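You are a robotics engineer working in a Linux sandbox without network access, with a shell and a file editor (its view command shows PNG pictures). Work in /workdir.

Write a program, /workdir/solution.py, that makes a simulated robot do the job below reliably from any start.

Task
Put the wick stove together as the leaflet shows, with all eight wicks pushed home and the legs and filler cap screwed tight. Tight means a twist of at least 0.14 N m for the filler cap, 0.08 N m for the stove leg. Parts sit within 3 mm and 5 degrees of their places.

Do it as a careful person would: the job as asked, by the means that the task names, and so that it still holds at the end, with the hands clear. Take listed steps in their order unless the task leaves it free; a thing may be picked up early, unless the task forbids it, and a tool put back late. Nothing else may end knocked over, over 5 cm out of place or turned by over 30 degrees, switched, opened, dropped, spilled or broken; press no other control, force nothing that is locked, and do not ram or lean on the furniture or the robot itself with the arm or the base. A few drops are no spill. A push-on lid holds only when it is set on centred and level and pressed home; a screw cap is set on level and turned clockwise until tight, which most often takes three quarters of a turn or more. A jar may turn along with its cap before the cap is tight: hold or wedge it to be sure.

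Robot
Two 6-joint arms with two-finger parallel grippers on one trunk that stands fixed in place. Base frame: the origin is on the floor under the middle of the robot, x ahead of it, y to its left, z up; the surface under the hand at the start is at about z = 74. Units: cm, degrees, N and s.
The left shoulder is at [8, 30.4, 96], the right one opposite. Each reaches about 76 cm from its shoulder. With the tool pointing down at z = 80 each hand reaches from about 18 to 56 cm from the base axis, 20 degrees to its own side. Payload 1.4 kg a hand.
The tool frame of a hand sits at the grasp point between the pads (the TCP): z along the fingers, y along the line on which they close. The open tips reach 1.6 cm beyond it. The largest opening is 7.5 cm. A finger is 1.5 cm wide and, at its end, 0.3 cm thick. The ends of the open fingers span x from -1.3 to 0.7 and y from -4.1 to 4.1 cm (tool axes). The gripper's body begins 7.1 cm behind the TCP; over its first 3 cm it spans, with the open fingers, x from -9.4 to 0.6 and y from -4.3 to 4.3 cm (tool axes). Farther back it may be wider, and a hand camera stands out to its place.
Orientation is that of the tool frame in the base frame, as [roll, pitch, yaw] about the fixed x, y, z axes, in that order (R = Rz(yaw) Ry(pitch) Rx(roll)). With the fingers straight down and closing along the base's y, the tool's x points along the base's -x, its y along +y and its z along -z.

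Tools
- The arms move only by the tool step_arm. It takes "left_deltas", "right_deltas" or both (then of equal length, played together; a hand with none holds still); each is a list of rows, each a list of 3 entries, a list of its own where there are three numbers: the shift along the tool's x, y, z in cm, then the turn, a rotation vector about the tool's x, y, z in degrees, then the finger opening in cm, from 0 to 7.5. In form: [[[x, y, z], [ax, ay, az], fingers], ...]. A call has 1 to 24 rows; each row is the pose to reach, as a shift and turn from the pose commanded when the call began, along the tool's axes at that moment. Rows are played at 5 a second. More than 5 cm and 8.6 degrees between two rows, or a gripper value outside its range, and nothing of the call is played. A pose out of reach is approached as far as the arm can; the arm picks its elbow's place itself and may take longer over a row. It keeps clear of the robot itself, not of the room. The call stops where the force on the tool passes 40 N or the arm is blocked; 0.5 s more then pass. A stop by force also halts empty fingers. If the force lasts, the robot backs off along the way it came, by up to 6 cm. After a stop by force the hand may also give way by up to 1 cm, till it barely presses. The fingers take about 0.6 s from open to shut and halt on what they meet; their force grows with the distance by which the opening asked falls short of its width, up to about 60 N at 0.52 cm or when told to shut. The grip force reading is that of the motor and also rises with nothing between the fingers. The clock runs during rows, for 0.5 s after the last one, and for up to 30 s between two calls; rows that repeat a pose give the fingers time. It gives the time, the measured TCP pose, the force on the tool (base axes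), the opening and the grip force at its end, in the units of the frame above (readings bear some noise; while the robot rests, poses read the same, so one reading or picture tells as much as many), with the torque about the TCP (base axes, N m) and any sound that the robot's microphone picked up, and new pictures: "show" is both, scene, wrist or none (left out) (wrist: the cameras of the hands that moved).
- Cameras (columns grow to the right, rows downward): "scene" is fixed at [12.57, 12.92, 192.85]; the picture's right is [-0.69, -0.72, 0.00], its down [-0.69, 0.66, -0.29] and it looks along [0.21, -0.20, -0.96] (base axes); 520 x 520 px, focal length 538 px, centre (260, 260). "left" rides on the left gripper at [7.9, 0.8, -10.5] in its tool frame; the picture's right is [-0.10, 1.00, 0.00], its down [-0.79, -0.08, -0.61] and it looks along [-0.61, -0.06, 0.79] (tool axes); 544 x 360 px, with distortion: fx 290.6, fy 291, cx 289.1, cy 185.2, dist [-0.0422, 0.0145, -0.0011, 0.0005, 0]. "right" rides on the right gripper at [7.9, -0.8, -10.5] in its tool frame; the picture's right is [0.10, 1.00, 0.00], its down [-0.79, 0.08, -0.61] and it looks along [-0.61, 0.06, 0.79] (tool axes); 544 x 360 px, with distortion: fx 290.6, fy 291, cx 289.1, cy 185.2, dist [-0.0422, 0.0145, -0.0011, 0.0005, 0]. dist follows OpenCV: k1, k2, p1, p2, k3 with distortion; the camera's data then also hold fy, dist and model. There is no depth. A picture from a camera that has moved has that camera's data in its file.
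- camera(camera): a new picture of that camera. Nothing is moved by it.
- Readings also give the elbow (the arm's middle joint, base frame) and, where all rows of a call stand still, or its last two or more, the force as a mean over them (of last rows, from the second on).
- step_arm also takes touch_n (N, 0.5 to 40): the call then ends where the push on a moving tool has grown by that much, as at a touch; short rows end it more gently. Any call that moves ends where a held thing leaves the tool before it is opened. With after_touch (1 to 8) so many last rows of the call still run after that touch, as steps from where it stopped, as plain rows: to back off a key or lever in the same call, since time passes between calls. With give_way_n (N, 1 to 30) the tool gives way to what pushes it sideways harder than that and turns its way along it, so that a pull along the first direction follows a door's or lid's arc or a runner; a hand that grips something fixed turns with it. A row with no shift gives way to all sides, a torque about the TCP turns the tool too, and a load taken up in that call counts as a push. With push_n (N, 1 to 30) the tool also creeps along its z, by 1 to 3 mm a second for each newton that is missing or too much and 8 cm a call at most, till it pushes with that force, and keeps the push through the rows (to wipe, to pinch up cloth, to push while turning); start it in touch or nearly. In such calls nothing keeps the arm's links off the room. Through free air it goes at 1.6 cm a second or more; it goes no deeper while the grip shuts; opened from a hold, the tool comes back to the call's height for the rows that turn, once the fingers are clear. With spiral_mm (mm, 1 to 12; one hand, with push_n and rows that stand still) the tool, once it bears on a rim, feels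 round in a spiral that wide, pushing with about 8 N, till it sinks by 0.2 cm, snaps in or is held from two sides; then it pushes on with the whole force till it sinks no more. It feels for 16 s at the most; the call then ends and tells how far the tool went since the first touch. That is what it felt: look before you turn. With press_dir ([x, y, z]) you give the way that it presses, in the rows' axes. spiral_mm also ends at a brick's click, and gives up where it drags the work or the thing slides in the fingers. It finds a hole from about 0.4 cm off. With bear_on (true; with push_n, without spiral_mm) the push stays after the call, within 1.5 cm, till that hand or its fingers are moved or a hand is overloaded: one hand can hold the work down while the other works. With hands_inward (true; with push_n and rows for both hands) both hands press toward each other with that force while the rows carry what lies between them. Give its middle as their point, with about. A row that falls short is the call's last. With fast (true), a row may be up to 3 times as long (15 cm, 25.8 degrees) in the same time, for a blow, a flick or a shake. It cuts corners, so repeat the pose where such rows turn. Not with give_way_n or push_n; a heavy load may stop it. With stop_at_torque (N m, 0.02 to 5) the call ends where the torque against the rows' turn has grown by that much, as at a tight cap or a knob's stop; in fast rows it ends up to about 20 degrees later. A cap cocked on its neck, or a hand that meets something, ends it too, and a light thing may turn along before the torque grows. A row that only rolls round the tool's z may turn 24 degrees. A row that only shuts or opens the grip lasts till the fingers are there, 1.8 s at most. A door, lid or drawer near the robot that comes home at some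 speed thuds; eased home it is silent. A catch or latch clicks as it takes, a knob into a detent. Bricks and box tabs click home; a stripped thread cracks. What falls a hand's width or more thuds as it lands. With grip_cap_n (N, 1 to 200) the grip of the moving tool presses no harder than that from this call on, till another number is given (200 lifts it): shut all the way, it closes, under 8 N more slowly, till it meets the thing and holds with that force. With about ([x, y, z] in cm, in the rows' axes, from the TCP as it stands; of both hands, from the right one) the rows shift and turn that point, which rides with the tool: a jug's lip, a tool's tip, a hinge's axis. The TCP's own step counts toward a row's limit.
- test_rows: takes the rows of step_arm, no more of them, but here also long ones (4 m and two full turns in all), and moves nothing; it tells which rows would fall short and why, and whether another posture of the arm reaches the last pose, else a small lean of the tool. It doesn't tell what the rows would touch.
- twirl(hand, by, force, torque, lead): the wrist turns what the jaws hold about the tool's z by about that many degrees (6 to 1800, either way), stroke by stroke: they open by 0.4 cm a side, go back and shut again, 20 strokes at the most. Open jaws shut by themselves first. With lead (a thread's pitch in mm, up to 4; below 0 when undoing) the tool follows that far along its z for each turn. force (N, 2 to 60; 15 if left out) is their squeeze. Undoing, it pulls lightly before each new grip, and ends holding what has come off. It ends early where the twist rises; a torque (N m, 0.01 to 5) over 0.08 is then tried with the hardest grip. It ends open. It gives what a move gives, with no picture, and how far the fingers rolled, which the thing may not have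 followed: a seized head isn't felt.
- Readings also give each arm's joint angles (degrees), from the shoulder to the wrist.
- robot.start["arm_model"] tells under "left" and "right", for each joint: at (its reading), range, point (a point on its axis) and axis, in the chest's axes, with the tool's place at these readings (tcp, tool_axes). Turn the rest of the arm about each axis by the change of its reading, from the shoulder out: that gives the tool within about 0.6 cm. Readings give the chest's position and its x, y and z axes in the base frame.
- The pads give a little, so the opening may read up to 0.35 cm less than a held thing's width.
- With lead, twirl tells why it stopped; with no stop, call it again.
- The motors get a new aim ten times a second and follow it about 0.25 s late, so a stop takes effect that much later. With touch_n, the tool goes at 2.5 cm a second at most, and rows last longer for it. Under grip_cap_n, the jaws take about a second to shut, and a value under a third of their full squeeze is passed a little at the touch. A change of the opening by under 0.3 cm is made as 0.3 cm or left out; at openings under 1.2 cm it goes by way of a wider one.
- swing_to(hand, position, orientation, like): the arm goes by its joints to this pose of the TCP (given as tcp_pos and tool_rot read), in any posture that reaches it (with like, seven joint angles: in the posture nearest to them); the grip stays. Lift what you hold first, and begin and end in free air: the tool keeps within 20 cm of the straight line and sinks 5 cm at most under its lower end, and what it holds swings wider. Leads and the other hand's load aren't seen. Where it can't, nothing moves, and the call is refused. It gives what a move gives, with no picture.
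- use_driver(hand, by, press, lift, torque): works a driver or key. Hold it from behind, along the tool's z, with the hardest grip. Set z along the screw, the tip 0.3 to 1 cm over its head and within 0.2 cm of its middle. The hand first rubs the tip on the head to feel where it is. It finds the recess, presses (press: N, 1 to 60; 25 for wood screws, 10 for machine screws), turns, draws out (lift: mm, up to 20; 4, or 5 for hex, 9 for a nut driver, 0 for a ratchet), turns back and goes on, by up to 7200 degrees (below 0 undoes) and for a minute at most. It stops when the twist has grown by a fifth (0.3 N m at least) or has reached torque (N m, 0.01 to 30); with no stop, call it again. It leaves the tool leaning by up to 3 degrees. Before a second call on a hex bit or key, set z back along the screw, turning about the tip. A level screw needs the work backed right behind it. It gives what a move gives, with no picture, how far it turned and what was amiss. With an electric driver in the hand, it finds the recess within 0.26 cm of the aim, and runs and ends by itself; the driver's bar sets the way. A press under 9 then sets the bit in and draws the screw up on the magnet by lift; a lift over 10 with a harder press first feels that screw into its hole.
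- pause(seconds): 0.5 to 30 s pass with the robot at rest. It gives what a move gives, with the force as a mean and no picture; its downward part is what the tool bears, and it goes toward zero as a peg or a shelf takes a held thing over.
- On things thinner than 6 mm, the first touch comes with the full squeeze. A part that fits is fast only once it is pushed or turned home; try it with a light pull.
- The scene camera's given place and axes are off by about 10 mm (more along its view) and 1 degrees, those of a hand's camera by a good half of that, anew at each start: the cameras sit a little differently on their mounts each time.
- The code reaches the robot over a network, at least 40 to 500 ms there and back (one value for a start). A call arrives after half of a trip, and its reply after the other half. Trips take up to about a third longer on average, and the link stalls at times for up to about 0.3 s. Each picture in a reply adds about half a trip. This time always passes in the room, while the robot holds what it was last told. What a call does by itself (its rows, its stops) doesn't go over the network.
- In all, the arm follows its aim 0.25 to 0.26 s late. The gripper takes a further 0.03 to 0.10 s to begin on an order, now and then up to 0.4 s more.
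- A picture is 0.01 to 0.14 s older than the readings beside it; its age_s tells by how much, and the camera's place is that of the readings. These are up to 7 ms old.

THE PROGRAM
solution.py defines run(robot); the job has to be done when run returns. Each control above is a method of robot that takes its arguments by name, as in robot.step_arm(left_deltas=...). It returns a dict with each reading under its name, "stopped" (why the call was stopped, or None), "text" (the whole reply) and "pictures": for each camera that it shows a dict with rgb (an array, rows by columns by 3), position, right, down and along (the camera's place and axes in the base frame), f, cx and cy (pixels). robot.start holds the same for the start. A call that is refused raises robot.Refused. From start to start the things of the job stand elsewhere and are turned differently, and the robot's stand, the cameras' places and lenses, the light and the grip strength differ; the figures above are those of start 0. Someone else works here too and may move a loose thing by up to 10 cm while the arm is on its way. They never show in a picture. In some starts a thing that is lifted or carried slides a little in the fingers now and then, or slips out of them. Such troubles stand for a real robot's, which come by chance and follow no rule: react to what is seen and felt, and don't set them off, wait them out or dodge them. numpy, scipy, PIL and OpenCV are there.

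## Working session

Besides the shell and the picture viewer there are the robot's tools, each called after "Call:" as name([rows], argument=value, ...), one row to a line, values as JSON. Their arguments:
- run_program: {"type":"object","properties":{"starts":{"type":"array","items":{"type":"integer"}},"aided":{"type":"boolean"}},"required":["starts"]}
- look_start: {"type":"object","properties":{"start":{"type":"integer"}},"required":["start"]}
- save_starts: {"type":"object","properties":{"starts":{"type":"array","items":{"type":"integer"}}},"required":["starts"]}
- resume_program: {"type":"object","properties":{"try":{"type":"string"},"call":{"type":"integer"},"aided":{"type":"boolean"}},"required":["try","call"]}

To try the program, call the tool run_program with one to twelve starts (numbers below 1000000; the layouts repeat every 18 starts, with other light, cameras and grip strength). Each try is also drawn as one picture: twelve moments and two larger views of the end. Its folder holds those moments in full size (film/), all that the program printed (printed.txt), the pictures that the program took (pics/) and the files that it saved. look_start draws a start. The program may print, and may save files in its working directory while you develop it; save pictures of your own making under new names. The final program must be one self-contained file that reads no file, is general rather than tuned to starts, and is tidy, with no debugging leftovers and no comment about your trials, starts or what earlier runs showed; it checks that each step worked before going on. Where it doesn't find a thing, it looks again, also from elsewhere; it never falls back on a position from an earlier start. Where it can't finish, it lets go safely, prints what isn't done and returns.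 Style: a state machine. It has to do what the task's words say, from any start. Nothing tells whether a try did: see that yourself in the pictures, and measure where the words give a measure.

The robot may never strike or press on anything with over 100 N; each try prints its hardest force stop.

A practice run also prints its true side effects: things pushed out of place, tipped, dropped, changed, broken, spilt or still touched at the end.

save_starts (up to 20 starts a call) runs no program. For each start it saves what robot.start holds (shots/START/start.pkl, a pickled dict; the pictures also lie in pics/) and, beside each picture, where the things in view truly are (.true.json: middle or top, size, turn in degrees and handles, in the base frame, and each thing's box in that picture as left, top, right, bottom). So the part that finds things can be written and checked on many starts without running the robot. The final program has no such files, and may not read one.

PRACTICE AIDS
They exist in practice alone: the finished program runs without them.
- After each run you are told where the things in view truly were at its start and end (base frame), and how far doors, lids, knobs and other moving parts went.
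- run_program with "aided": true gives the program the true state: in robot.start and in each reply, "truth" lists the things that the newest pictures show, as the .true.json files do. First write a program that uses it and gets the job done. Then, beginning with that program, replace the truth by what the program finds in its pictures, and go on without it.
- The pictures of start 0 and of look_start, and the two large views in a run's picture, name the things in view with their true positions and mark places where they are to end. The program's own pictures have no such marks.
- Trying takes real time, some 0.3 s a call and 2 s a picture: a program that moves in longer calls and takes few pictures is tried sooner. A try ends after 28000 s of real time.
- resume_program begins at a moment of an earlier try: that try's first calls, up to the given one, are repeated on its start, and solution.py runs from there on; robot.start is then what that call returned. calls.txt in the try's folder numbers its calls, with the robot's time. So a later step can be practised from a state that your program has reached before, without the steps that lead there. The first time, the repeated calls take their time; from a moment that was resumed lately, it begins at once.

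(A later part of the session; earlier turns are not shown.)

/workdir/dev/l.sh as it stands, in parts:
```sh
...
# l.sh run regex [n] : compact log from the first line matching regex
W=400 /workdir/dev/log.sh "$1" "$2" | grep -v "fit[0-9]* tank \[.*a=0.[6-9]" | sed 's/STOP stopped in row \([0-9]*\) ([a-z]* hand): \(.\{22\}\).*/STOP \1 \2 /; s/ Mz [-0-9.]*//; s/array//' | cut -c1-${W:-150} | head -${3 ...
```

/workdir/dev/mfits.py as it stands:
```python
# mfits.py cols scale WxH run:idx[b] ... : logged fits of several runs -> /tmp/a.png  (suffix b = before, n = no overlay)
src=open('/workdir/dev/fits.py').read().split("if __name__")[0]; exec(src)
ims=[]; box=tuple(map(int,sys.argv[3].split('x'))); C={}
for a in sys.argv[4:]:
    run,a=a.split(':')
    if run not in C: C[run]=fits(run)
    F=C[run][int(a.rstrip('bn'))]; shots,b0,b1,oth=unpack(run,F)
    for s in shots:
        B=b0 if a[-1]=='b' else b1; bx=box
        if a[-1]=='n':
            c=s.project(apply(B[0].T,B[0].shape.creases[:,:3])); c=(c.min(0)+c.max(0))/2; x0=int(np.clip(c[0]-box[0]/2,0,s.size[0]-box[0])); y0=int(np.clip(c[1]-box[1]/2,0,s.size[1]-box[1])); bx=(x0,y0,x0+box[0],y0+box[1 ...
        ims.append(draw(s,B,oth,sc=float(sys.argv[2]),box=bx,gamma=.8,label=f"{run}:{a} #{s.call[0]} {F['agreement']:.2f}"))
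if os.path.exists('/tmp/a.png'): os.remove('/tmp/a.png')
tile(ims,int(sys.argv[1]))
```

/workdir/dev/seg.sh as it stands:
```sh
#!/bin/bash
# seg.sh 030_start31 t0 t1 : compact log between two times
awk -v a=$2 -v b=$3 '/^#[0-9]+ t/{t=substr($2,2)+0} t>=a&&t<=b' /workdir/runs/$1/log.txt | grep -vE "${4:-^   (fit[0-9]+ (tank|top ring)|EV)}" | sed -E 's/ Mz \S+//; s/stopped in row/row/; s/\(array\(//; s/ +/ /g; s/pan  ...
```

```bash
cd /workdir; awk '/^#[0-9]+ t/{t=substr($2,2)+0} t>=1262&&t<=1376' runs/035_start87/log.txt | grep -vE '^   (EV)' | grep -v " 1x 0.0cm" | sed -E 's/stopped in row/row/; s/ +/ /g' | cut -c1-260; ls runs/035_start87 035_start87 | head -30; grep -n "leg" runs/035_start87/log.txt | grep -E "^[0-9]+:--" | head -40
```

```text
#657 t1267 l 19x 0.5cm 130d fast=False stop_a=0.15 > 40.34,11.00,92.45 F 1,-1,1 Mz 0.08 o 1.46 
#659 t1270 l 6x 0.5cm 130d fast=True > 39.98,10.82,92.35 F -5,3,-2 Mz -0.07 o 2.76 
#661 t1278 l 19x 0.5cm 130d fast=False stop_a=0.15 > 40.28,10.97,92.48 F 7,-4,2 Mz -0.06 o 1.46 STOP row 19 (left hand): the torque grew by the amount asked; the commanded pose is now the measured one {'ped in row 19 (left hand)': 'the torque grew by the amoun
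#663 t1281 l 2x 0.2cm 42d fast=True > 40.27,11.16,92.31 F 7,-4,1 Mz -0.03 o 2.76 
#665 t1285 l 12x 0.2cm 45d fast=False stop_a=0.3 > 40.28,10.97,92.33 F -2,1,1 Mz 0.02 o 1.46 STOP row 6 (left hand): the torque grew by the amount asked; the commanded pose is now the measured one {'pped in row 6 (left hand)': 'the torque grew by the amount as
#667 t1288 l 1x 0.2cm 15d fast=True > 40.21,11.17,92.41 F 2,-1,1 Mz -0.11 o 2.76 
#669 t1294 l 12x 0.2cm 45d fast=False stop_a=0.3 > 40.32,11.02,92.40 F 3,-3,4 Mz 0.27 o 1.46 
#671 t1297 l 6x 0.5cm 130d fast=True > 39.91,10.93,92.23 F 6,-3,1 Mz -0.1 o 2.76 
#673 t1299 l 19x 0.5cm 130d fast=False stop_a=0.15 > 39.98,10.84,92.37 F -2,0,-0 Mz -0.12 o 1.46 STOP row 3 (left hand): the torque grew by the amount asked; the commanded pose is now the measured one {'pped in row 3 (left hand)': 'the torque grew by the amoun
#675 t1302 l 1x 0.1cm 0d fast=True > 39.97,10.92,92.25 F -4,3,-2 Mz -0.04 o 2.76 
#677 t1312 l 24x 0.4cm 87d fast=False stop_a=0.3 > 40.23,11.03,92.38 F -5,1,-2 Mz 0.16 o 1.47 
#678 t1315 l 10x 0.2cm 36d fast=False stop_a=0.3 > 40.27,11.01,92.40 F -6,2,-0 Mz 0.31 o 1.46 
#680 t1318 l 6x 0.5cm 130d fast=True > 39.92,10.81,92.31 F 7,-5,1 Mz -0.04 o 2.76 
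#682 t1321 l 19x 0.5cm 130d fast=False stop_a=0.15 > 40.00,10.86,92.30 F 1,0,-1 Mz -0.13 o 1.47 STOP row 3 (left hand): the torque grew by the amount asked; the commanded pose is now the measured one {'pped in row 3 (left hand)': 'the torque grew by the amount
#684 t1323 l 1x 0.1cm 0d fast=True > 39.97,10.85,92.34 F 3,-1,1 Mz -0.04 o 2.76 
#686 t1331 l 24x 0.4cm 88d fast=False stop_a=0.3 > 40.20,10.93,92.36 F -1,0,-1 Mz 0.01 o 1.46 STOP row 19 (left hand): the torque grew by the amount asked; the commanded pose is now the measured one {'ped in row 19 (left hand)': 'the torque grew by the amount 
#688 t1333 l 1x 0.2cm 1d fast=True > 40.14,11.07,92.43 F -2,0,-1 Mz 0.02 o 2.76 
#690 t1340 l 18x 0.3cm 60d fast=False stop_a=0.3 > 40.32,11.04,92.45 F -7,2,0 Mz 0.3 o 1.44 
#692 t1343 l 6x 0.5cm 130d fast=True > 39.93,10.80,92.25 F 6,-3,1 Mz -0.09 o 2.74 
#694 t1346 l 19x 0.5cm 130d fast=False stop_a=0.15 > 39.97,10.83,92.25 F 3,-2,3 Mz -0.16 o 1.46 STOP row 3 (left hand): the torque grew by the amount asked; the commanded pose is now the measured one {'pped in row 3 (left hand)': 'the torque grew by the amount
!! TROUBLE the leg does not come tight
-- recover leg 
-- try_again leg 
#695 t1347 l 3x 2.5cm 0d > 40.33,11.01,94.00 F -3,5,-16 Mz 0.0 o 1.46 
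 fit382 tank [696] a=0.82 n=287 d=-0.60,-0.28,0.81 r=-1.0,3.4,-1.5
-- carry leg 
#697 t1351 l 10x 0.8cm 60d > 38.93,10.85,94.24 F 5,-1,-13 Mz 0.15 o 1.5 
#698 t1353 l 6x 0.0cm 0d > 39.11,10.75,94.38 F 2,2,-13 Mz 0.09 o 1.5 
#699 t1355 l 6x 0.6cm 2d > 39.12,10.68,94.75 F 6,-1,-13 Mz 0.07 o 1.52 
#700 t1357 l 6x 0.3cm 1d > 39.16,10.93,95.10 F -10,6,-19 Mz 0.1 o 1.53 
#701 t1359 r 5x 8.9cm 20d > 24.26,-5.82,100.07 F 1,2,2 Mz 0.02 o 7.5 
-- insert leg 
 PECK
 fit383 tank [702] a=0.16 n=361 d=0.23,-0.35,0.22 r=-0.0,0.0,0.0
 fit384 tank [703] a=0.42 n=276 d=0.63,1.17,1.03 r=-0.3,0.3,0.3
#704 t1365 r 5x 8.4cm 21d > 31.67,-7.10,104.04 F 0,2,2 Mz -0.01 o 7.5 
 fit385 tank [705] a=0.45 n=260 d=0.29,0.48,1.07 r=-0.8,-0.4,-1.1
#706 t1369 r 5x 8.4cm 21d > 24.29,-5.74,100.20 F 1,1,1 Mz 0.01 o 7.5 
 fit386 tank [707] a=0.42 n=269 d=1.18,1.76,0.35 r=-1.2,0.6,-1.6
#708 t1373 r 5x 8.4cm 21d > 31.53,-7.07,103.96 F -2,-1,-2 Mz -0.02 o 7.5 
!! TROUBLE the stove is not where it was
-- recover leg 
-- try_again leg 
#709 t1374 l 1x 0.2cm 1d > 38.96,10.84,95.10 F 6,-2,-14 Mz 0.0 o 1.53 
 fit387 tank [710] a=0.46 n=264 d=0.24,0.42,0.94 r=-1.6,-0.7,-2.1
runs/035_start87:
calls.txt
cp
film
film.png
fits.pkl
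log.txt
pics
printed.txt
solution.py
919:-- fetch leg 
921:-- pick_up leg 
930:-- carry leg 
936:-- insert leg 
969:-- fasten leg 
1016:-- release leg 
1020:-- inspect leg 
1024:-- fetch leg 
1026:-- pick_up leg 
1033:-- carry leg 
1037:-- insert leg 
1085:-- fasten leg 
1153:-- recover leg 
1154:-- try_again leg 
1157:-- carry leg 
1163:-- insert leg 
1173:-- recover leg 
1174:-- try_again leg 
1184:-- recover leg 
1185:-- try_again leg 
1188:-- stop_over leg 
1191:-- recover leg 
1192:-- try_again leg 
1193:-- stop_over leg 
1197:-- recover leg 
1198:-- try_again leg 
1199:-- stop_over leg 
1202:-- recover leg 
1214:-- recover leg 
1226:-- recover leg 
1238:-- recover leg 
1250:-- recover leg 
1262:-- give_up leg 
1263:-- finish leg 
1266:-- give_up leg 
1267:-- finish leg ls: cannot access '035_start87': No such file or directory
```

```bash
cd /workdir; cat dev/x4.py
```

```text
# full run with checkpoints and truth notes; RESUME='path' continues from a checkpoint; UNTIL=n stops after n seats
TRUE={'filler cap':'filler cap','wick':'cotton wick','narrow sleeve':'narrow pierced sleeve','flame spreader':'flame spreader','wide sleeve':'wide pierced sleeve','casing':'burner casing','leg':'stove leg','top ring':'top ring','pan rest':'pan rest'}
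def true_offset(w):
    L=w.hands[0].link.state.get('truth',[]); tank=[t for t in L if t['name']=='stove tank']
    if not tank or not w.seat: return ''
    F=pose((*tank[0]['centre'][:2],74),rot_z(tank[0]['yaw']+90)); want=w.seat.T[:3,3]+w.seat.kind.height/2*UP
    P=[(apply(inverse(F),t['centre'])-want,t.get('tilt')) for t in L if t['name']==TRUE[w.seat.kind.name]]
    return min(P,key=lambda p:norm(p[0])) if P else ''
def _state(name):
    f=getattr(Assembly,name)
    def g(self):
        if name=='choose':
            checkpoint(self,f'{len(self.seats)-len(self.open_seats())} done')
            if len(self.seats)-len(self.open_seats())>=globals().get('UNTIL',99): return None
        else: note('--',name,self.seat.kind.name if self.seat else '',true_offset(self) if name in('fasten','press','release','recover') else '')
        try: r=f(self)
        except Trouble as e: note('!! TROUBLE',e); checkpoint(self,'trouble',True); raise
        except Exception: note('!! TROUBLE EXC',traceback.format_exc()); raise
        if name=='inspect': note('   TRUE',true_offset(self))
        if name=='start':
            for t in self.things:
                if t.kind is not WICK: note('THING',t.kind.name,t.middle,round(tilt(t.T)),round(heading(t.T[:3,0])))
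        return r
    g.__name__=name; setattr(Assembly,name,g)
for n in [n for n,f in vars(Assembly).items() if callable(f) and f.__code__.co_argcount==1 and n not in('open_seats','sits_right','divert')]: _state(n)
_plan=Worker.plan
def _p(self,*a,**k):
    t=time.time(); p=_plan(self,*a,**k); note('   PLAN',p.thing.kind.name,p.thing.place,'%.0fs'%(time.time()-t),p.hand.side,p.grip.tag,p.grip.width,round(p.price,1),'' if p.direct else p.goal[:3,3]); return p
Worker.plan=_p
_bring=Worker.pose_to_bring
def _b(self,*a):
    r=_bring(self,*a); note('   OFF',np.array(r[1])); return r
Worker.pose_to_bring=_b
_offset=offset
def offset(*a):
    r=_offset(*a)
    if sys._getframe(1).f_code.co_name=='sits_right': note('   INSPECT',np.array(r))
    return r
_screw=Worker.screw
def _s(self,*a):
    r=_screw(self,*a); note('   SCREWED',round(r)); return r
Worker.screw=_s
_push=Worker.push_home
def _ph(*a):
    r=_push(*a); note('   PUSHED',round(r,2)); return r
Worker.push_home=staticmethod(_ph)
_steer=Worker.steer
def _st(self,*a):
    note('   PECK'); return _steer(self,*a)
Worker.steer=_st
_vant=Looker.vantage
def _v(self,hand,thing,T,change):
    V=_vant(self,hand,thing,T,change)
    if gap(V,T)[0]>.01: note('   VANTAGE',np.array(gap(V,T)).round())
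    return V
Looker.vantage=_v
def body(robot):
    link=Link(robot)
    if 'RESUME' in globals():
        w=restore(RESUME,link); fresh=leaflet_seats()
        for a,b in zip(w.seats,fresh): b.thing=a.thing
        w.seats=fresh; w.work(w.choose)
    else:
        w=Assembly(link); w.seats=[x for x in w.seats if x.kind not in globals().get('SKIP',())]; w.work(w.start)
run=dev_run(body)
```

```bash
cd /workdir; grep -n -E "^(--|!!|THING)|PLAN" runs/035_start70/log.txt | grep -E "leg|tank|ring" | head -30; W=140 dev/seg.sh 035_start70 1130 1290 '^   (EV|fit[0-9]+ (tank|top ring))' | awk '/^ fit/{n++; if(n>1) next} !/^ fit/{n=0} {print}' | head -120
```

```text
91:THING tank [38.14 10.38 79.  ] 0 -1
92:THING board of the ring [40.05 35.06 75.1 ] 0 -1
96:THING leg [27.72 44.97 82.  ] 0 -1
97:THING leg [27.62 39.17 82.  ] 0 -1
98:THING leg [27.52 33.37 82.  ] 0 -1
103:THING top ring [44.94 35.1  77.13] 0 -1
964:-- fetch leg 
965:   PLAN leg [27.72 44.97 75.  ] 4s left 20 1.55 1.8 
966:-- pick_up leg 
975:-- carry leg 
980:-- insert leg 
1019:-- fasten leg 
1062:-- release leg 
1066:-- inspect leg 
1070:-- fetch leg 
1071:   PLAN leg [27.62 39.17 75.  ] 5s left 10 1.55 0.3 
1072:-- pick_up leg 
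1083:-- carry leg 
1088:-- insert leg 
1445:-- recover leg 
1446:-- try_again leg 
1449:-- carry leg 
1455:-- insert leg 
1470:-- recover leg 
1471:-- try_again leg 
1474:-- stop_over leg 
1484:-- fetch leg 
1485:   PLAN leg [27.52 33.37 75.  ] 6s left 10 1.55 1.6 
1486:-- pick_up leg 
1494:-- carry leg 
#587 t1130 l 12x 0.2cm 45d fast=False stop_a=0.3 > 46.61,11.40,92.10 F 8,-3,4 o 1.48 STOP row 3 (left hand): the torque grew by the amount a
#588 t1132 l 1x 0.0cm 0d > 46.62,11.40,92.07 F 0,-1,1 o 2.77 
#589 t1133 l 1x 0.2cm 4d fast=True > 46.64,11.16,92.14 F 8,-3,0 o 2.77 
#590 t1135 l 1x 0.0cm 0d > 46.62,11.20,92.13 F -0,1,0 o 1.48 
#591 t1136 l 12x 0.2cm 45d fast=False stop_a=0.3 > 46.73,11.39,92.17 F 4,-2,2 o 1.48 STOP row 3 (left hand): the torque grew by the amount a
 SCREWED 1092
-- release leg 
#592 t1137 l 1x 0.0cm 0d > 46.72,11.39,92.16 F 3,-2,3 o 1.48 
#593 t1138 l 1x 0.0cm 0d > 46.67,11.37,92.14 F 3,-2,0 o 2.77 
#594 t1140 l 3x 4.5cm 0d > 46.72,11.41,96.77 F -8,3,-3 o 2.77 
-- inspect leg 
 TRUE 
== checkpoint 595 14 done real 1686s cpu 193s
-- fetch leg 
 PLAN leg [27.62 39.17 75. ] 5s left 10 1.55 0.3 
-- pick_up leg 
#596 t1150 l 16x 34.5cm 106d > 26.67,38.98,91.40 F 3,0,1 o 2.77 
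 fit402 leg [597] a=0.68 n=167 d=0.30,0.69,0.08 r=0.3,0.1,-0.0
#598 t1152 l 2x 0.7cm 0d > 27.10,39.61,91.50 F -1,0,-1 o 2.77 
 fit403 leg [599] a=0.59 n=172 d=0.01,-0.14,0.13 r=-0.0,0.2,0.0
#600 t1155 l 6x 4.1cm 0d > 27.00,39.42,87.59 F -0,-0,0 o 2.77 
#601 t1157 l 6x 0.0cm 0d > 27.03,39.39,87.49 F 0,1,-0 o 2.77 
#602 t1159 l 6x 0.3cm 0d > 27.18,39.68,87.56 F 2,-0,-0 o 2.77 
#603 t1161 l 1x 0.0cm 0d > 27.18,39.68,87.55 F 0,1,1 o 1.48 
#604 t1162 l 4x 4.4cm 0d > 27.09,39.72,91.88 F 1,-0,-2 o 1.48 
-- carry leg 
#605 t1167 r 18x 52.1cm 112d > 22.77,-52.35,102.64 F 0,-0,-2 o 7.49 
#606 t1174 l 24x 36.7cm 73d > 35.14,4.07,96.13 F 2,-1,3 o 1.48 
#607 t1175 l 3x 2.2cm 5d > 33.41,3.98,94.89 F -0,1,0 o 1.48 
#608 t1180 r 17x 39.4cm 115d > 26.70,-13.31,103.41 F 2,0,1 o 7.49 
-- insert leg 
 PECK
 fit407 leg [609, 610] a=0.80 n=227 d=-0.25,0.24,0.40 r=-0.2,0.1,-0.0
 OFF [0.62 1.77 0.39]
#611 t1184 l 3x 1.9cm 0d > 34.00,3.67,93.13 F -1,1,1 o 1.48 
 fit414 leg [612, 613] a=0.78 n=215 d=-0.29,0.24,0.92 r=-0.5,0.3,0.0
 OFF [0.07 0.46 0.45]
#614 t1188 l 6x 0.5cm 0d > 33.99,3.70,92.58 F 2,-3,1 o 1.48 
#615 t1191 l 9x 1.2cm 0d > 34.00,3.73,92.22 F -0,-0,14 o 1.48 
 fit421 leg [616, 617] a=0.78 n=214 d=-0.38,0.32,0.95 r=-0.1,0.7,0.0
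 OFF [0.06 0.96 0.47]
#618 t1195 l 2x 1.4cm 0d > 34.07,3.62,92.74 F -1,2,-4 o 1.48 
 PECK
 fit428 leg [619, 620] a=0.77 n=214 d=-0.32,0.25,0.84 r=-0.3,0.6,0.0
 OFF [ 0.25 -0.07 0.24]
#621 t1198 l 2x 0.2cm 0d > 34.11,3.77,92.73 F 2,-3,-0 o 1.48 
 fit435 leg [622, 623] a=0.78 n=213 d=-0.37,0.32,0.93 r=-0.3,0.5,0.0
 OFF [0.16 0.02 0.27]
#624 t1203 l 6x 0.1cm 0d > 34.08,3.73,92.64 F 2,-2,0 o 1.48 
#625 t1206 l 9x 1.2cm 0d > 33.96,3.90,92.21 F -3,2,13 o 1.48 
 fit442 leg [626, 627] a=0.80 n=217 d=-0.26,0.13,0.86 r=-0.9,0.4,0.0
 OFF [0.06 0.84 1.31]
#628 t1210 l 2x 1.4cm 0d > 34.13,3.84,92.95 F -5,3,-3 o 1.48 
 PECK
 fit449 leg [629, 630] a=0.79 n=215 d=-0.32,0.22,0.85 r=-0.5,0.6,0.0
 OFF [0.25 0.16 0.75]
#631 t1213 l 2x 0.4cm 0d > 33.99,3.63,92.86 F -3,3,-2 o 1.48 
#632 t1215 l 6x 0.0cm 0d > 34.00,3.58,92.70 F 2,-1,-0 o 1.48 
 fit456 leg [633, 634] a=0.79 n=215 d=-0.29,0.17,0.85 r=-0.6,0.5,0.0
 OFF [ 0.22 -0.11 0.29]
#635 t1219 l 2x 0.2cm 0d > 33.96,3.43,92.74 F -1,2,-2 o 1.48 
#636 t1221 l 6x 0.0cm 0d > 33.86,3.46,92.74 F 2,-1,0 o 1.48 
 fit463 leg [637, 638] a=0.80 n=210 d=-0.32,0.21,0.87 r=-0.5,0.6,0.0
 OFF [ 0.16 -0.06 0.13]
#639 t1226 l 6x 0.1cm 0d > 33.89,3.43,92.78 F -3,3,-2 o 1.48 
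#640 t1228 l 9x 1.2cm 0d > 33.86,3.45,92.22 F -1,2,12 o 1.48 
 fit470 leg [641, 642] a=0.76 n=223 d=-0.35,0.15,0.53 r=-0.7,0.7,0.0
 OFF [0.11 0.94 0.59]
#643 t1232 l 2x 1.4cm 0d > 33.91,3.38,92.85 F 1,1,-5 o 1.48 
 PECK
 fit477 leg [644, 645] a=0.79 n=213 d=0.03,-0.03,0.02 r=-0.4,-0.4,0.0
 OFF [0.36 0.14 0.75]
#646 t1236 l 2x 0.4cm 1d > 34.00,3.55,92.69 F -3,2,-1 o 1.48 
#647 t1238 l 6x 0.0cm 0d > 33.96,3.57,92.57 F 0,-0,-2 o 1.48 
#648 t1240 l 6x 0.2cm 0d > 33.86,3.46,92.71 F 2,-2,-0 o 1.48 
 fit484 leg [649, 650] a=0.75 n=212 d=0.11,-0.07,0.06 r=-0.7,-0.9,0.0
 OFF [0.27 0.08 0.75]
#651 t1244 l 2x 0.1cm 1d > 33.95,3.49,92.80 F -3,3,-2 o 1.48 
#652 t1246 l 6x 0.0cm 0d > 33.92,3.46,92.69 F 0,-1,-1 o 1.48 
#653 t1248 l 6x 0.2cm 0d > 33.95,3.64,92.62 F -2,1,-1 o 1.48 
 fit491 leg [654, 655] a=0.78 n=211 d=0.12,-0.08,0.17 r=-0.7,-0.9,0.0
 OFF [0.21 0.13 0.48]
#656 t1252 l 2x 0.2cm 0d > 33.99,3.71,92.52 F 4,-5,1 o 1.48 
 fit498 leg [657, 658] a=0.79 n=213 d=0.18,-0.14,0.03 r=-1.0,-1.2,0.0
 OFF [ 0.25 -0.16 0.75]
#659 t1255 l 2x 0.2cm 0d > 33.99,3.73,92.67 F -3,2,-2 o 1.48 
#660 t1257 l 6x 0.0cm 0d > 34.01,3.73,92.68 F 1,-2,0 o 1.48 
#661 t1260 l 9x 1.2cm 0d > 33.87,3.81,92.25 F 2,-2,16 o 1.48 
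 fit505 leg [662, 663] a=0.78 n=213 d=0.28,-0.25,0.01 r=-1.5,-1.7,0.0
 OFF [0.04 0.94 1.39]
#664 t1264 l 2x 1.4cm 0d > 33.99,3.75,92.86 F -3,3,-0 o 1.48 
 PECK
 fit512 leg [665, 666] a=0.76 n=211 d=0.25,-0.19,0.14 r=-1.2,-1.5,0.0
 OFF [0.24 0.28 0.7 ]
#667 t1268 l 2x 0.5cm 0d > 34.16,3.58,92.65 F -4,2,-2 o 1.48 
#668 t1270 l 6x 0.0cm 0d > 34.11,3.55,92.57 F 0,1,-1 o 1.48 
 fit519 leg [669, 670] a=0.75 n=212 d=0.27,-0.28,0.03 r=-1.8,-1.8,0.0
 OFF [ 0.17 -0.11 0.49]
#671 t1274 l 6x 0.1cm 1d > 34.09,3.44,92.76 F -3,3,-1 o 1.48 
#672 t1277 l 9x 1.2cm 0d > 33.96,3.52,92.24 F -2,2,12 o 1.48 
 fit526 leg [673, 674] a=0.76 n=214 d=0.31,-0.31,0.03 r=-1.9,-1.8,0.0
 OFF [0.05 0.95 0.42]
#675 t1280 l 2x 1.4cm 0d > 34.04,3.52,92.90 F -3,2,-2 o 1.48 
 PECK
 fit533 leg [676, 677] a=0.77 n=208 d=0.30,-0.26,0.45 r=-1.3,-1.6,-0.0
 OFF [0.21 0.65 0.54]
#678 t1284 l 2x 0.8cm 1d > 33.82,3.62,92.39 F 3,-4,4 o 1.48 
#679 t1286 l 6x 0.0cm 0d > 33.83,3.59,92.41 F -3,2,-2 o 1.48 
#680 t1288 l 6x 0.2cm 0d > 33.79,3.60,92.36 F -2,2,2 o 1.48 
 fit540 leg [681, 682] a=0.76 n=209 d=0.37,-0.32,0.36 r=-1.8,-2.1,0.0
 OFF [0.18 0.09 0.84]
```

```bash
cd /workdir; sed -n 1088,1125p runs/035_start70/log.txt | cut -c1-130; python3 dev/mfits.py 2 1.6 400x300 35_70:405 35_70:414 35_70:421 2>&1 | tail -3
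```

```text
-- insert leg 
   PECK
   fit405 tank [609] a=0.67 n=328 d=0.32,-0.03,-0.16 r=-0.1,0.1,0.5
   fit406 tank [610] a=0.75 n=340 d=0.28,0.37,0.30 r=0.1,-0.1,0.4
   fit407 leg [609, 610] a=0.80 n=227 d=-0.25,0.24,0.40 r=-0.2,0.1,-0.0
   fit408 leg [609, 610] a=0.77 n=222 d=-0.01,-0.07,0.50 r=-0.4,0.2,-0.0
   fit409 leg [609, 610] a=0.80 n=227 d=-0.51,0.56,0.52 r=0.2,0.2,-0.0
   fit410 leg [609, 610] a=0.81 n=221 d=0.25,-0.38,0.17 r=-0.6,0.1,-0.0
   fit411 leg [609, 610] a=0.81 n=234 d=-0.74,0.85,0.51 r=0.0,0.2,-0.0
   OFF [0.62 1.77 0.39]
#611 t1184 l 3x 1.9cm 0d > 34.00,3.67,93.13 F -1,1,1 Mz 0.02 o 1.48  
   fit412 tank [612] a=0.70 n=260 d=0.42,0.08,-0.08 r=-0.0,-0.1,0.2
   fit413 tank [613] a=0.78 n=291 d=0.23,0.37,0.33 r=0.2,-0.1,0.5
   fit414 leg [612, 613] a=0.78 n=215 d=-0.29,0.24,0.92 r=-0.5,0.3,0.0
   fit415 leg [612, 613] a=0.78 n=216 d=-0.03,-0.07,0.56 r=-0.7,0.1,-0.0
   fit416 leg [612, 613] a=0.74 n=228 d=-0.54,0.59,0.49 r=0.2,0.3,-0.0
   fit417 leg [612, 613] a=0.79 n=215 d=0.23,-0.38,0.23 r=-0.9,-0.1,-0.0
   fit418 leg [612, 613] a=0.76 n=238 d=-0.79,0.88,0.38 r=0.0,0.3,-0.0
   OFF [0.07 0.46 0.45]
#614 t1188 l 6x 0.5cm 0d > 33.99,3.70,92.58 F 2,-3,1 Mz 0.01 o 1.48  
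#615 t1191 l 9x 1.2cm 0d > 34.00,3.73,92.22 F -0,-0,14 Mz 0.05 o 1.48  
   fit419 tank [616] a=0.73 n=246 d=0.43,0.18,-0.23 r=0.1,-0.1,-0.0
   fit420 tank [617] a=0.78 n=273 d=0.23,0.41,0.28 r=0.2,-0.0,0.2
   fit421 leg [616, 617] a=0.78 n=214 d=-0.38,0.32,0.95 r=-0.1,0.7,0.0
   fit422 leg [616, 617] a=0.80 n=212 d=-0.11,-0.00,0.62 r=-0.5,0.4,-0.0
   fit423 leg [616, 617] a=0.74 n=236 d=-0.63,0.63,0.09 r=0.1,0.6,-0.0
   fit424 leg [616, 617] a=0.81 n=208 d=0.16,-0.31,0.34 r=-0.7,0.2,-0.0
   fit425 leg [616, 617] a=0.73 n=237 d=-0.90,0.95,0.45 r=0.3,0.7,-0.0
   OFF [0.06 0.96 0.47]
#618 t1195 l 2x 1.4cm 0d > 34.07,3.62,92.74 F -1,2,-4 Mz 0.01 o 1.48  
   PECK
   fit426 tank [619] a=0.75 n=250 d=0.41,0.05,-0.03 r=-0.1,0.1,0.3
   fit427 tank [620] a=0.80 n=279 d=0.23,0.41,0.28 r=0.2,-0.1,0.4
   fit428 leg [619, 620] a=0.77 n=214 d=-0.32,0.25,0.84 r=-0.3,0.6,0.0
   fit429 leg [619, 620] a=0.76 n=216 d=-0.05,-0.07,0.51 r=-0.6,0.4,-0.0
   fit430 leg [619, 620] a=0.73 n=234 d=-0.55,0.57,0.06 r=-0.1,0.3,-0.0
   fit431 leg [619, 620] a=0.76 n=215 d=0.20,-0.37,0.18 r=-0.9,0.2,-0.0
   fit432 leg [619, 620] a=0.73 n=244 d=-0.80,0.89,0.32 r=0.2,0.3,-0.0
```

View /tmp/a.png

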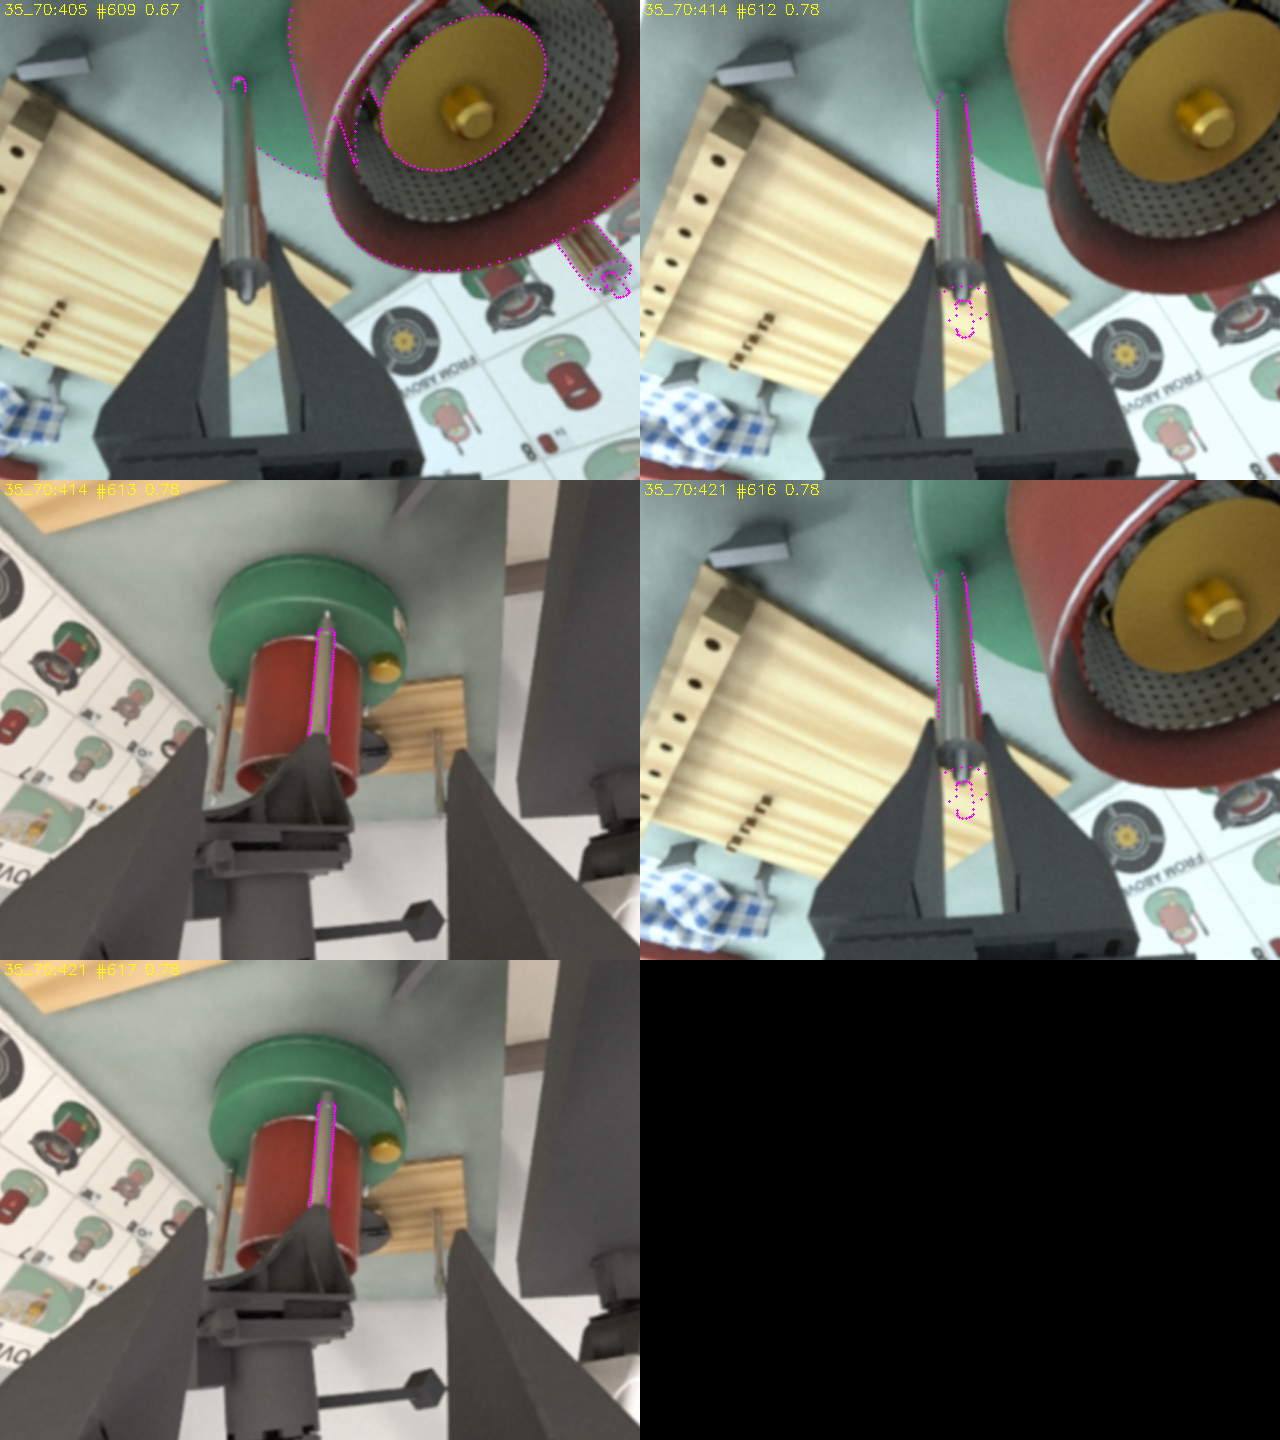

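```bash
cd /workdir; sed -n 1,330p src/20_vision.py
```

```text
# ---------------------------------------------------------------------------------------------
# Shapes and their edges in a picture
# ---------------------------------------------------------------------------------------------

# Materials. At an edge, the one listed first tells which change of colour to look for.
# Cast iron shows light where it faces up, and dark elsewhere.
(FINGER, HOLE, COTTON, RED, GREEN, BRASS, PAPER, LIP, BORE, INSIDE, LIT, IRON, SHEET, STEEL, WOOD,
 NOTHING, CAST) = range(17)
CONTRAST = {FINGER: (-0.5, -0.5, -0.5), HOLE: (-0.6, -0.4, 0.0), (COTTON, WOOD): (-0.7, -0.2, 1.5),
            RED: (0.6, -1.0, 0.0), GREEN: (-1.0, 0.9, 0.0), BRASS: (0.45, 0.35, -1.0),
            PAPER: (0.3, 0.3, 0.3), LIP: (0.4, 0.4, 0.4), INSIDE: (-0.4, -0.4, -0.2),
            LIT: (0.6, -1.8, 1.3), IRON: (-0.5, -0.5, 0.0),
            WOOD: (1.0, -0.3, -0.7), (GREEN, BRASS): (-1.0, 0.5, 0.5), (LIT, IRON): (0.4, 0.4, 0.4),
            (COTTON, GREEN): (1.0, -0.9, 0.3), (COTTON, BRASS): (-0.45, -0.35, 1.0)}

# Colours, as ranges of log(red / green), log(blue / green) and log(brightness) against the table's.
COLOURS = {COTTON: ((0.045, 0.21), (-0.15, 0.14), (-0.45, 2)), LIP: ((0.04, 0.17), (-0.09, 0.16), (-0.6, 2)),
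           LIT: ((0.04, 0.18), (0.015, 0.17), (-0.8, 0.45)), IRON: ((0.035, 0.19), (0.0, 0.18), (-3, -0.2)),
           BRASS: ((0.1, 0.6), (-2, -0.55), (-3, 2)), RED: ((0.55, 3), (-0.6, 0.2), (-3, 2)),
           GREEN: ((-2, -0.2), (-0.45, 0.05), (-3, 2)), WOOD: ((0.17, 0.45), (-0.48, -0.16), (-3, 2))}
COMMON_TINTS = np.array([(0, 0), (0.28, -0.29), (0.09, 0.07)])  # table, wood and grey
TABLE_TINT = np.array([-0.08, -0.07])


def contrast_table():
    table = np.zeros((NOTHING + 1, NOTHING + 1, 3), np.float32)
    for a, b in itertools.combinations(range(NOTHING + 1), 2):
        table[a, b] = CONTRAST.get((a, b), CONTRAST.get(a, 0.0))
        table[b, a] = -table[a, b]
    return table


EDGE_CONTRAST = contrast_table()


class Shape:
    """Turned surfaces with axes along z, and flat faces, each of some material."""

    def __init__(self, step=0.3):
        self.step = step
        self.cones = np.zeros((0, 8))
        self.triangles = np.zeros((0, 3, 3))
        self.triangle_material = np.zeros(0, int)
        self.creases = np.zeros((0, 6))

    def circle(self, radius, z, at=(0, 0)):
        count = int(np.clip(2 * np.pi * radius / self.step, 14, 100))
        a = np.arange(count) * 360.0 / count
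        return np.stack([at[0] + radius * cosd(a), at[1] + radius * sind(a), z + 0 * a,
                         -sind(a), cosd(a), 0 * a], 1)

    def turned(self, profile, material, at=(0, 0), inner=None, creased=True):
        """Adds the surface of a profile of (radius, z), listed from the foot up and inwards."""
        for (r0, z0), (r1, z1) in zip(profile, profile[1:]):
            z1 += 1e-3 * (z0 == z1)
            row = [at[0], at[1], r0, z0, r1, z1, material, material if inner is None else inner]
            self.cones = np.vstack([self.cones, row])
        self.creases = np.vstack([self.creases] + [self.circle(r, z, at) for r, z in profile if r and creased])
        return self

    def face(self, corners, material):
        """Adds a flat face; all of it must be in sight from its first corner."""
        P = np.array(corners, float)
        fan = [[P[0], P[i], P[i + 1]] for i in range(1, len(P) - 1)]
        self.triangles = np.concatenate([self.triangles, fan])
        self.triangle_material = np.r_[self.triangle_material, [material] * len(fan)]
        for a, b in zip(P, np.roll(P, -1, 0)):
            count = int(np.clip(round(norm(b - a) / self.step), 1, 40))
            share = (np.arange(count)[:, None] + 0.5) / count
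            line = np.c_[a + share * (b - a), np.tile(unit(b - a), (count, 1))]
            self.creases = np.vstack([self.creases, line])
        self.creases = self.creases[np.unique(self.creases[:, :3].round(3), axis=0, return_index=True)[1]]
        return self

    def loft(self, sections, material):
        """Adds the solid that joins cross-sections with equally many corners."""
        self.face(sections[0], material).face(sections[-1], material)
        for A, B in zip(sections, sections[1:]):
            for i in range(len(A)):
                self.face([A[i - 1], A[i], B[i], B[i - 1]], material)
        return self

    def box(self, low, high, material, T=np.eye(4)):
        plan = [(low[0], low[1]), (high[0], low[1]), (high[0], high[1]), (low[0], high[1])]
        return self.loft([apply(T, [(x, y, z) for x, y in plan]) for z in (low[2], high[2])], material)

    def cast(self, eye, rays, up):
        """Distance to, and material of, what each ray meets first."""
        depths, materials = [np.full((len(rays), 1), 1e6)], [np.full((len(rays), 1), NOTHING)]
        if len(self.cones):
            cx, cy, r0, z0, r1, z1, outer, inner = self.cones.T
            slope = (r1 - r0) / (z1 - z0)
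            ox, oy, r = eye[0] - cx, eye[1] - cy, r0 + slope * (eye[2] - z0)
            dx, dy, dz = rays[:, :1], rays[:, 1:2], rays[:, 2:]
            a = dx * dx + dy * dy - (slope * dz) ** 2
            b = ox * dx + oy * dy - r * slope * dz
            square = b * b - a * (ox * ox + oy * oy - r * r)
            root = np.sqrt(np.maximum(square, 0))
            for sign, material in ((-1, outer), (1, inner)):
                t = (sign * root - b) / a
                z = eye[2] + t * dz
                depths.append(np.where((square > 0) & (t > 0) & ((z - z0) * (z - z1) <= 0), t, np.inf))
                materials.append(np.broadcast_to(material.astype(int), t.shape))
        if len(self.triangles):
            V = self.triangles - eye
            normals = np.cross(V, np.roll(V, -1, 1))
            volume = (V[:, 0] * normals[:, 1]).sum(1)
            sides = np.einsum("rk,tek->ert", rays, normals * np.sign(volume)[:, None, None])
            depths.append(np.where(sides.min(0) >= 0, np.abs(volume) / (sides.sum(0) + 1e-12), np.inf))
            shade = np.where(np.abs(unit(normals.sum(1)) @ up) > 0.7, LIT, IRON)
            material = np.where(self.triangle_material == CAST, shade, self.triangle_material)
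            materials.append(np.broadcast_to(material, depths[-1].shape))
        depths, materials = np.hstack(depths), np.hstack(materials)
        first = np.arange(len(rays)), depths.argmin(1)
        return depths[first], materials[first]

    def outline(self, eye):
        """Points and directions of all creases and of the turned surfaces' flanks."""
        lines = [self.creases]
        for cx, cy, r0, z0, r1, z1, _, _ in self.cones:
            count = int(abs(z1 - z0) / self.step)
            slope = (r1 - r0) / (z1 - z0)
            cosine = (r0 + slope * (eye[2] - z0)) / np.hypot(eye[0] - cx, eye[1] - cy)
            if count == 0 or abs(cosine) >= 1:
                continue
            share = (np.arange(count)[:, None] + 0.5) / count
            for sign in (-1, 1):
                a = heading(eye - (cx, cy, 0)) + sign * np.degrees(np.arccos(cosine))
                foot, top = polar(r0, a, z0), polar(r1, a, z1)
                lines.append(np.c_[(cx, cy, 0) + foot + share * (top - foot),
                                   np.tile(unit(top - foot), (count, 1))])
        lines = np.vstack(lines)
        return lines[:, :3], lines[:, 3:]


class Body:
    """A shape at a pose."""

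    def __init__(self, shape, T):
        self.shape, self.T = shape, T

    @property
    def place(self):
        return self.T[:3, 3]

    def cast(self, eye, rays):
        return self.shape.cast(apply(inverse(self.T), eye), rays @ self.T[:3, :3], self.T[2, :3])


class Shot:
    """A picture, the pose T of its camera, and the robot's own parts that show in it."""

    def __init__(self, picture, T, fingers):
        self.focal = np.array([picture["f"], picture.get("fy", picture["f"])], float)
        self.centre = np.array([picture["cx"], picture["cy"]], float)
        self.lens = np.array(picture.get("dist", np.zeros(5)), float)
        self.size = np.array(np.shape(picture["rgb"])[1::-1])
        self.T = T
        self.fingers = [(f.shape, inverse(self.T) @ f.T) for f in fingers]
        self.take_in(cv2.GaussianBlur(np.asarray(picture["rgb"], np.float32), (0, 0), 0.7))

    def take_in(self, rgb):
        light = cv2.GaussianBlur(rgb.mean(2), (0, 0), 4)[..., None] + 40
        self.slopes = [cv2.Sobel(rgb, cv2.CV_32F, *d) * 20 / light for d in ((1, 0), (0, 1))]
        self.relief = rgb.min(2) * 100 / light[..., 0]
        self.rgb, self.tints, self.maps = rgb, balanced_tints(rgb), {}

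    @property
    def eye(self):
        return self.T[:3, 3]

    def from_pose(self, T, fingers=None):
        """The same picture with its camera at another pose."""
        shot = copy.copy(self)
        shot.T = T
        if fingers is not None:
            shot.fingers = [(f.shape, inverse(T) @ f.T) for f in fingers]
        return shot

    def own_parts(self):
        return [Body(shape, self.T @ T) for shape, T in self.fingers]

    def project(self, X):
        Y = apply(inverse(self.T), X)
        depth = np.maximum(Y[..., 2], 0.1)
        x, y = Y[..., 0] / depth, Y[..., 1] / depth
        k1, k2, p1, p2, _ = self.lens
        r2 = x * x + y * y
        gain = 1 + k1 * r2 + k2 * r2 * r2
        bent = np.stack([x * gain + 2 * p1 * x * y + p2 * (r2 + 2 * x * x),
                         y * gain + 2 * p2 * x * y + p1 * (r2 + 2 * y * y)], -1)
        return bent * self.focal + self.centre

    def rays(self, pixels):
        flat = (np.asarray(pixels, float).reshape(-1, 1, 2) - self.centre) / self.focal
        flat = cv2.undistortPoints(flat, np.eye(3), self.lens)[:, 0] if len(flat) else flat[:, 0]
        return unit(np.c_[flat, np.ones(len(flat))]) @ self.T[:3, :3].T

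    def shows(self, pixels, margin=3):
        return ((pixels > margin) & (pixels < self.size - 1 - margin)).all(-1)

    def likeness(self, material):
        """How far each pixel has the material's colour, or the speckles of pierced sheet, from 0 to 1."""
        if material == SHEET:
            speckles = cv2.GaussianBlur(np.sqrt(np.abs(cv2.cornerMinEigenVal(self.relief, 3))), (0, 0), 2)
            return np.clip(speckles - 1.5, 0, 1)
        if material not in self.maps:
            low, high = np.array(COLOURS[material], np.float32).T
            inside = np.minimum(self.tints - low, high - self.tints) / np.float32((0.04, 0.04, 0.2))
            self.maps[material] = np.clip(0.5 + inside.min(2), 0, 1)
        return self.maps[material]

    def beside_fingers(self):
        """1 for the pixels that do not show the camera's own gripper."""
        if FINGER not in self.maps:
            pixels = np.stack(np.meshgrid(*(np.arange(2, n, 4) for n in self.size)), -1)
            own = cast_all(self.own_parts(), self.eye, self.rays(pixels))[1] != NOTHING
            free = 1 - grown(own.reshape(pixels.shape[:2]).astype(np.float32), 3)
            self.maps[FINGER] = cv2.resize(free, self.size, interpolation=cv2.INTER_NEAREST)
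        return self.maps[FINGER]

    def without_cloth(self):
        """The same picture with a blue checked cloth painted over, but not the larger faces that lie on it."""
        red, blue, light = np.moveaxis(self.tints, 2, 0)
        cloth = grown(cv2.medianBlur(np.uint8((blue > 0.22) & (red < 0.03)), 5), 33)
        plain = np.uint8(np.hypot(*map(norm, self.slopes)) < 5)
        _, patches, sizes, middles = cv2.connectedComponentsWithStats(plain, connectivity=4)
        rays = self.rays(middles)
        stretch = rays @ self.T[:3, 2] / np.maximum(-rays[:, 2], 0.1)
        areas = sizes[:, cv2.CC_STAT_AREA] * ((self.eye[2] - TABLE) / self.focal[0]) ** 2 * stretch ** 3
        kept = grown(plain * (areas > 2.8)[patches], 5) | (blue < -0.2) | (blue < 0.2) & (light < -0.6)
        table = self.rgb.reshape(-1, 3)[np.abs(self.tints).sum(2).argmin()]
        shot = copy.copy(self)
        shot.take_in(np.where((cloth > kept)[..., None], table, self.rgb))
        return shot

    def edge_strength(self, pixels, normals, contrast):
        """How well the picture at pixels [edge, trial] shows each edge's change of colour."""
        sx, sy = (sample(s, pixels) for s in self.slopes)
        across = sx * normals[:, None, :1] + sy * normals[:, None, 1:]
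        known = np.abs(contrast).sum(1)[:, None] > 0
        return np.where(known, (across * contrast[:, None]).sum(-1), 0.6 * norm(across))


def balanced_tints(rgb):
    """The colours of a picture, freed of the camera's cast and gain."""
    logs = np.log(rgb + 8)
    tints = np.stack([logs[..., 0] - logs[..., 1], logs[..., 2] - logs[..., 1], logs.mean(2)], 2)
    some = tints[::8, ::8].reshape(-1, 3)
    casts = TABLE_TINT + np.array(list(itertools.product(np.arange(-0.06, 0.061, 0.015), repeat=2)))
    near = np.stack([np.exp(-(cdist(casts + tint, some[:, :2]) / 0.025) ** 2) for tint in COMMON_TINTS])
    best = np.sqrt(near.mean(2)).sum(0).argmax()
    weights = near[:2, best].sum(0) + 1e-6
    return tints - np.float32([*casts[best], np.average(some[:, 2], weights=weights)])


def stated_camera(picture):
    U, _, Vt = np.linalg.svd(np.stack([picture["right"], picture["down"], picture["along"]], 1))
    return pose(picture["position"], U @ Vt)


def sample(image, pixels):
    """Image values at pixels [n, m, 2]; 0 outside the image."""
    pixels = np.clip(pixels, -9, 9999).astype(np.float32)
    return cv2.remap(image, pixels[..., 0], pixels[..., 1], cv2.INTER_LINEAR)


def grown(image, size):
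    return cv2.dilate(image, np.ones((size, size), np.uint8))


def cast_all(bodies, eye, rays):
    depths, materials = (np.array(v) for v in zip(*[b.cast(eye, rays) for b in bodies]))
    first = depths.argmin(0), np.arange(len(rays))
    return depths[first], materials[first]


class Edges:
    """The points at which some bodies should show an edge in a shot."""

    def __init__(self, shot, bodies, others=()):
        self.shot = shot
        scene = [*bodies, *others, *shot.own_parts()]
        outlines = [(b.T, *b.shape.outline(apply(inverse(b.T), shot.eye))) for b in bodies]
        X = np.vstack([apply(T, points) for T, points, _ in outlines])
        along = np.vstack([directions @ T[:3, :3].T for T, _, directions in outlines])
        keep = shot.shows(shot.project(X))
        keep[keep] = cast_all(scene, shot.eye, unit(X[keep] - shot.eye))[0] > norm(X[keep] - shot.eye) - 0.06
        X, along = X[keep], along[keep]
        pixels = shot.project(X)
        normals = unit((shot.project(X + 0.01 * along) - pixels)[:, ::-1] * (1, -1))
        probes = pixels + np.array([-1.6, -0.1, 0.1, 1.6])[:, None, None] * normals
        m = cast_all(scene, shot.eye, shot.rays(probes))[1].reshape(4, -1)
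        keep = (m[0] == m[1]) & (m[2] == m[3]) & (m[1] != m[2])
        if shot.fingers:
            keep &= m.min(0) != FINGER
        self.X, self.normals, self.sides = X[keep], normals[keep], m[1:3].T[keep]
        self.contrast = EDGE_CONTRAST[m[2], m[1]][keep]

    def __len__(self):
        return len(self.X)

    def thinned(self, count):
        keep = np.unique(np.linspace(0, len(self) - 1, min(count, len(self))).astype(int))
        self.X, self.normals, self.sides, self.contrast = (
            values[keep] for values in (self.X, self.normals, self.sides, self.contrast))
        return self

    def scores(self, pixels):
        """Mean clipped edge strength for trial places pixels [edge, trial]."""
        return np.clip(self.shot.edge_strength(pixels, self.normals, self.contrast), -10, 25).mean(0)

    def colour_scores(self, pixels, material, likeness):
        """How far the material's colour lies on its side of the outline, and only there."""
        side = np.diff((self.sides == material).astype(int))[:, 0]
        step = (5.0 if material == SHEET else 1.8) * (side[:, None] * self.normals)[side != 0, None]
        if len(step) == 0:
            return np.zeros(pixels.shape[1])
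        inner, outer = (sample(likeness, pixels[side != 0] + d) for d in (step, -1.5 * step))
        return (inner - outer).mean(0)

    def best_shift(self, reach):
        """The shift of the whole outline in the picture that matches best."""
        steps = np.arange(-reach, reach + 1, 2.0 if reach > 12 else 1.0)
        shifts = np.stack(np.meshgrid(steps, steps), -1).reshape(-1, 2)
        few = copy.copy(self).thinned(120)
        scores = few.scores(self.shot.project(few.X)[:, None] + shifts)
        return shifts[np.argmax(scores * (1 - 0.1 * (norm(shifts) / reach) ** 2))]

    def search(self, pixels, reach):
```

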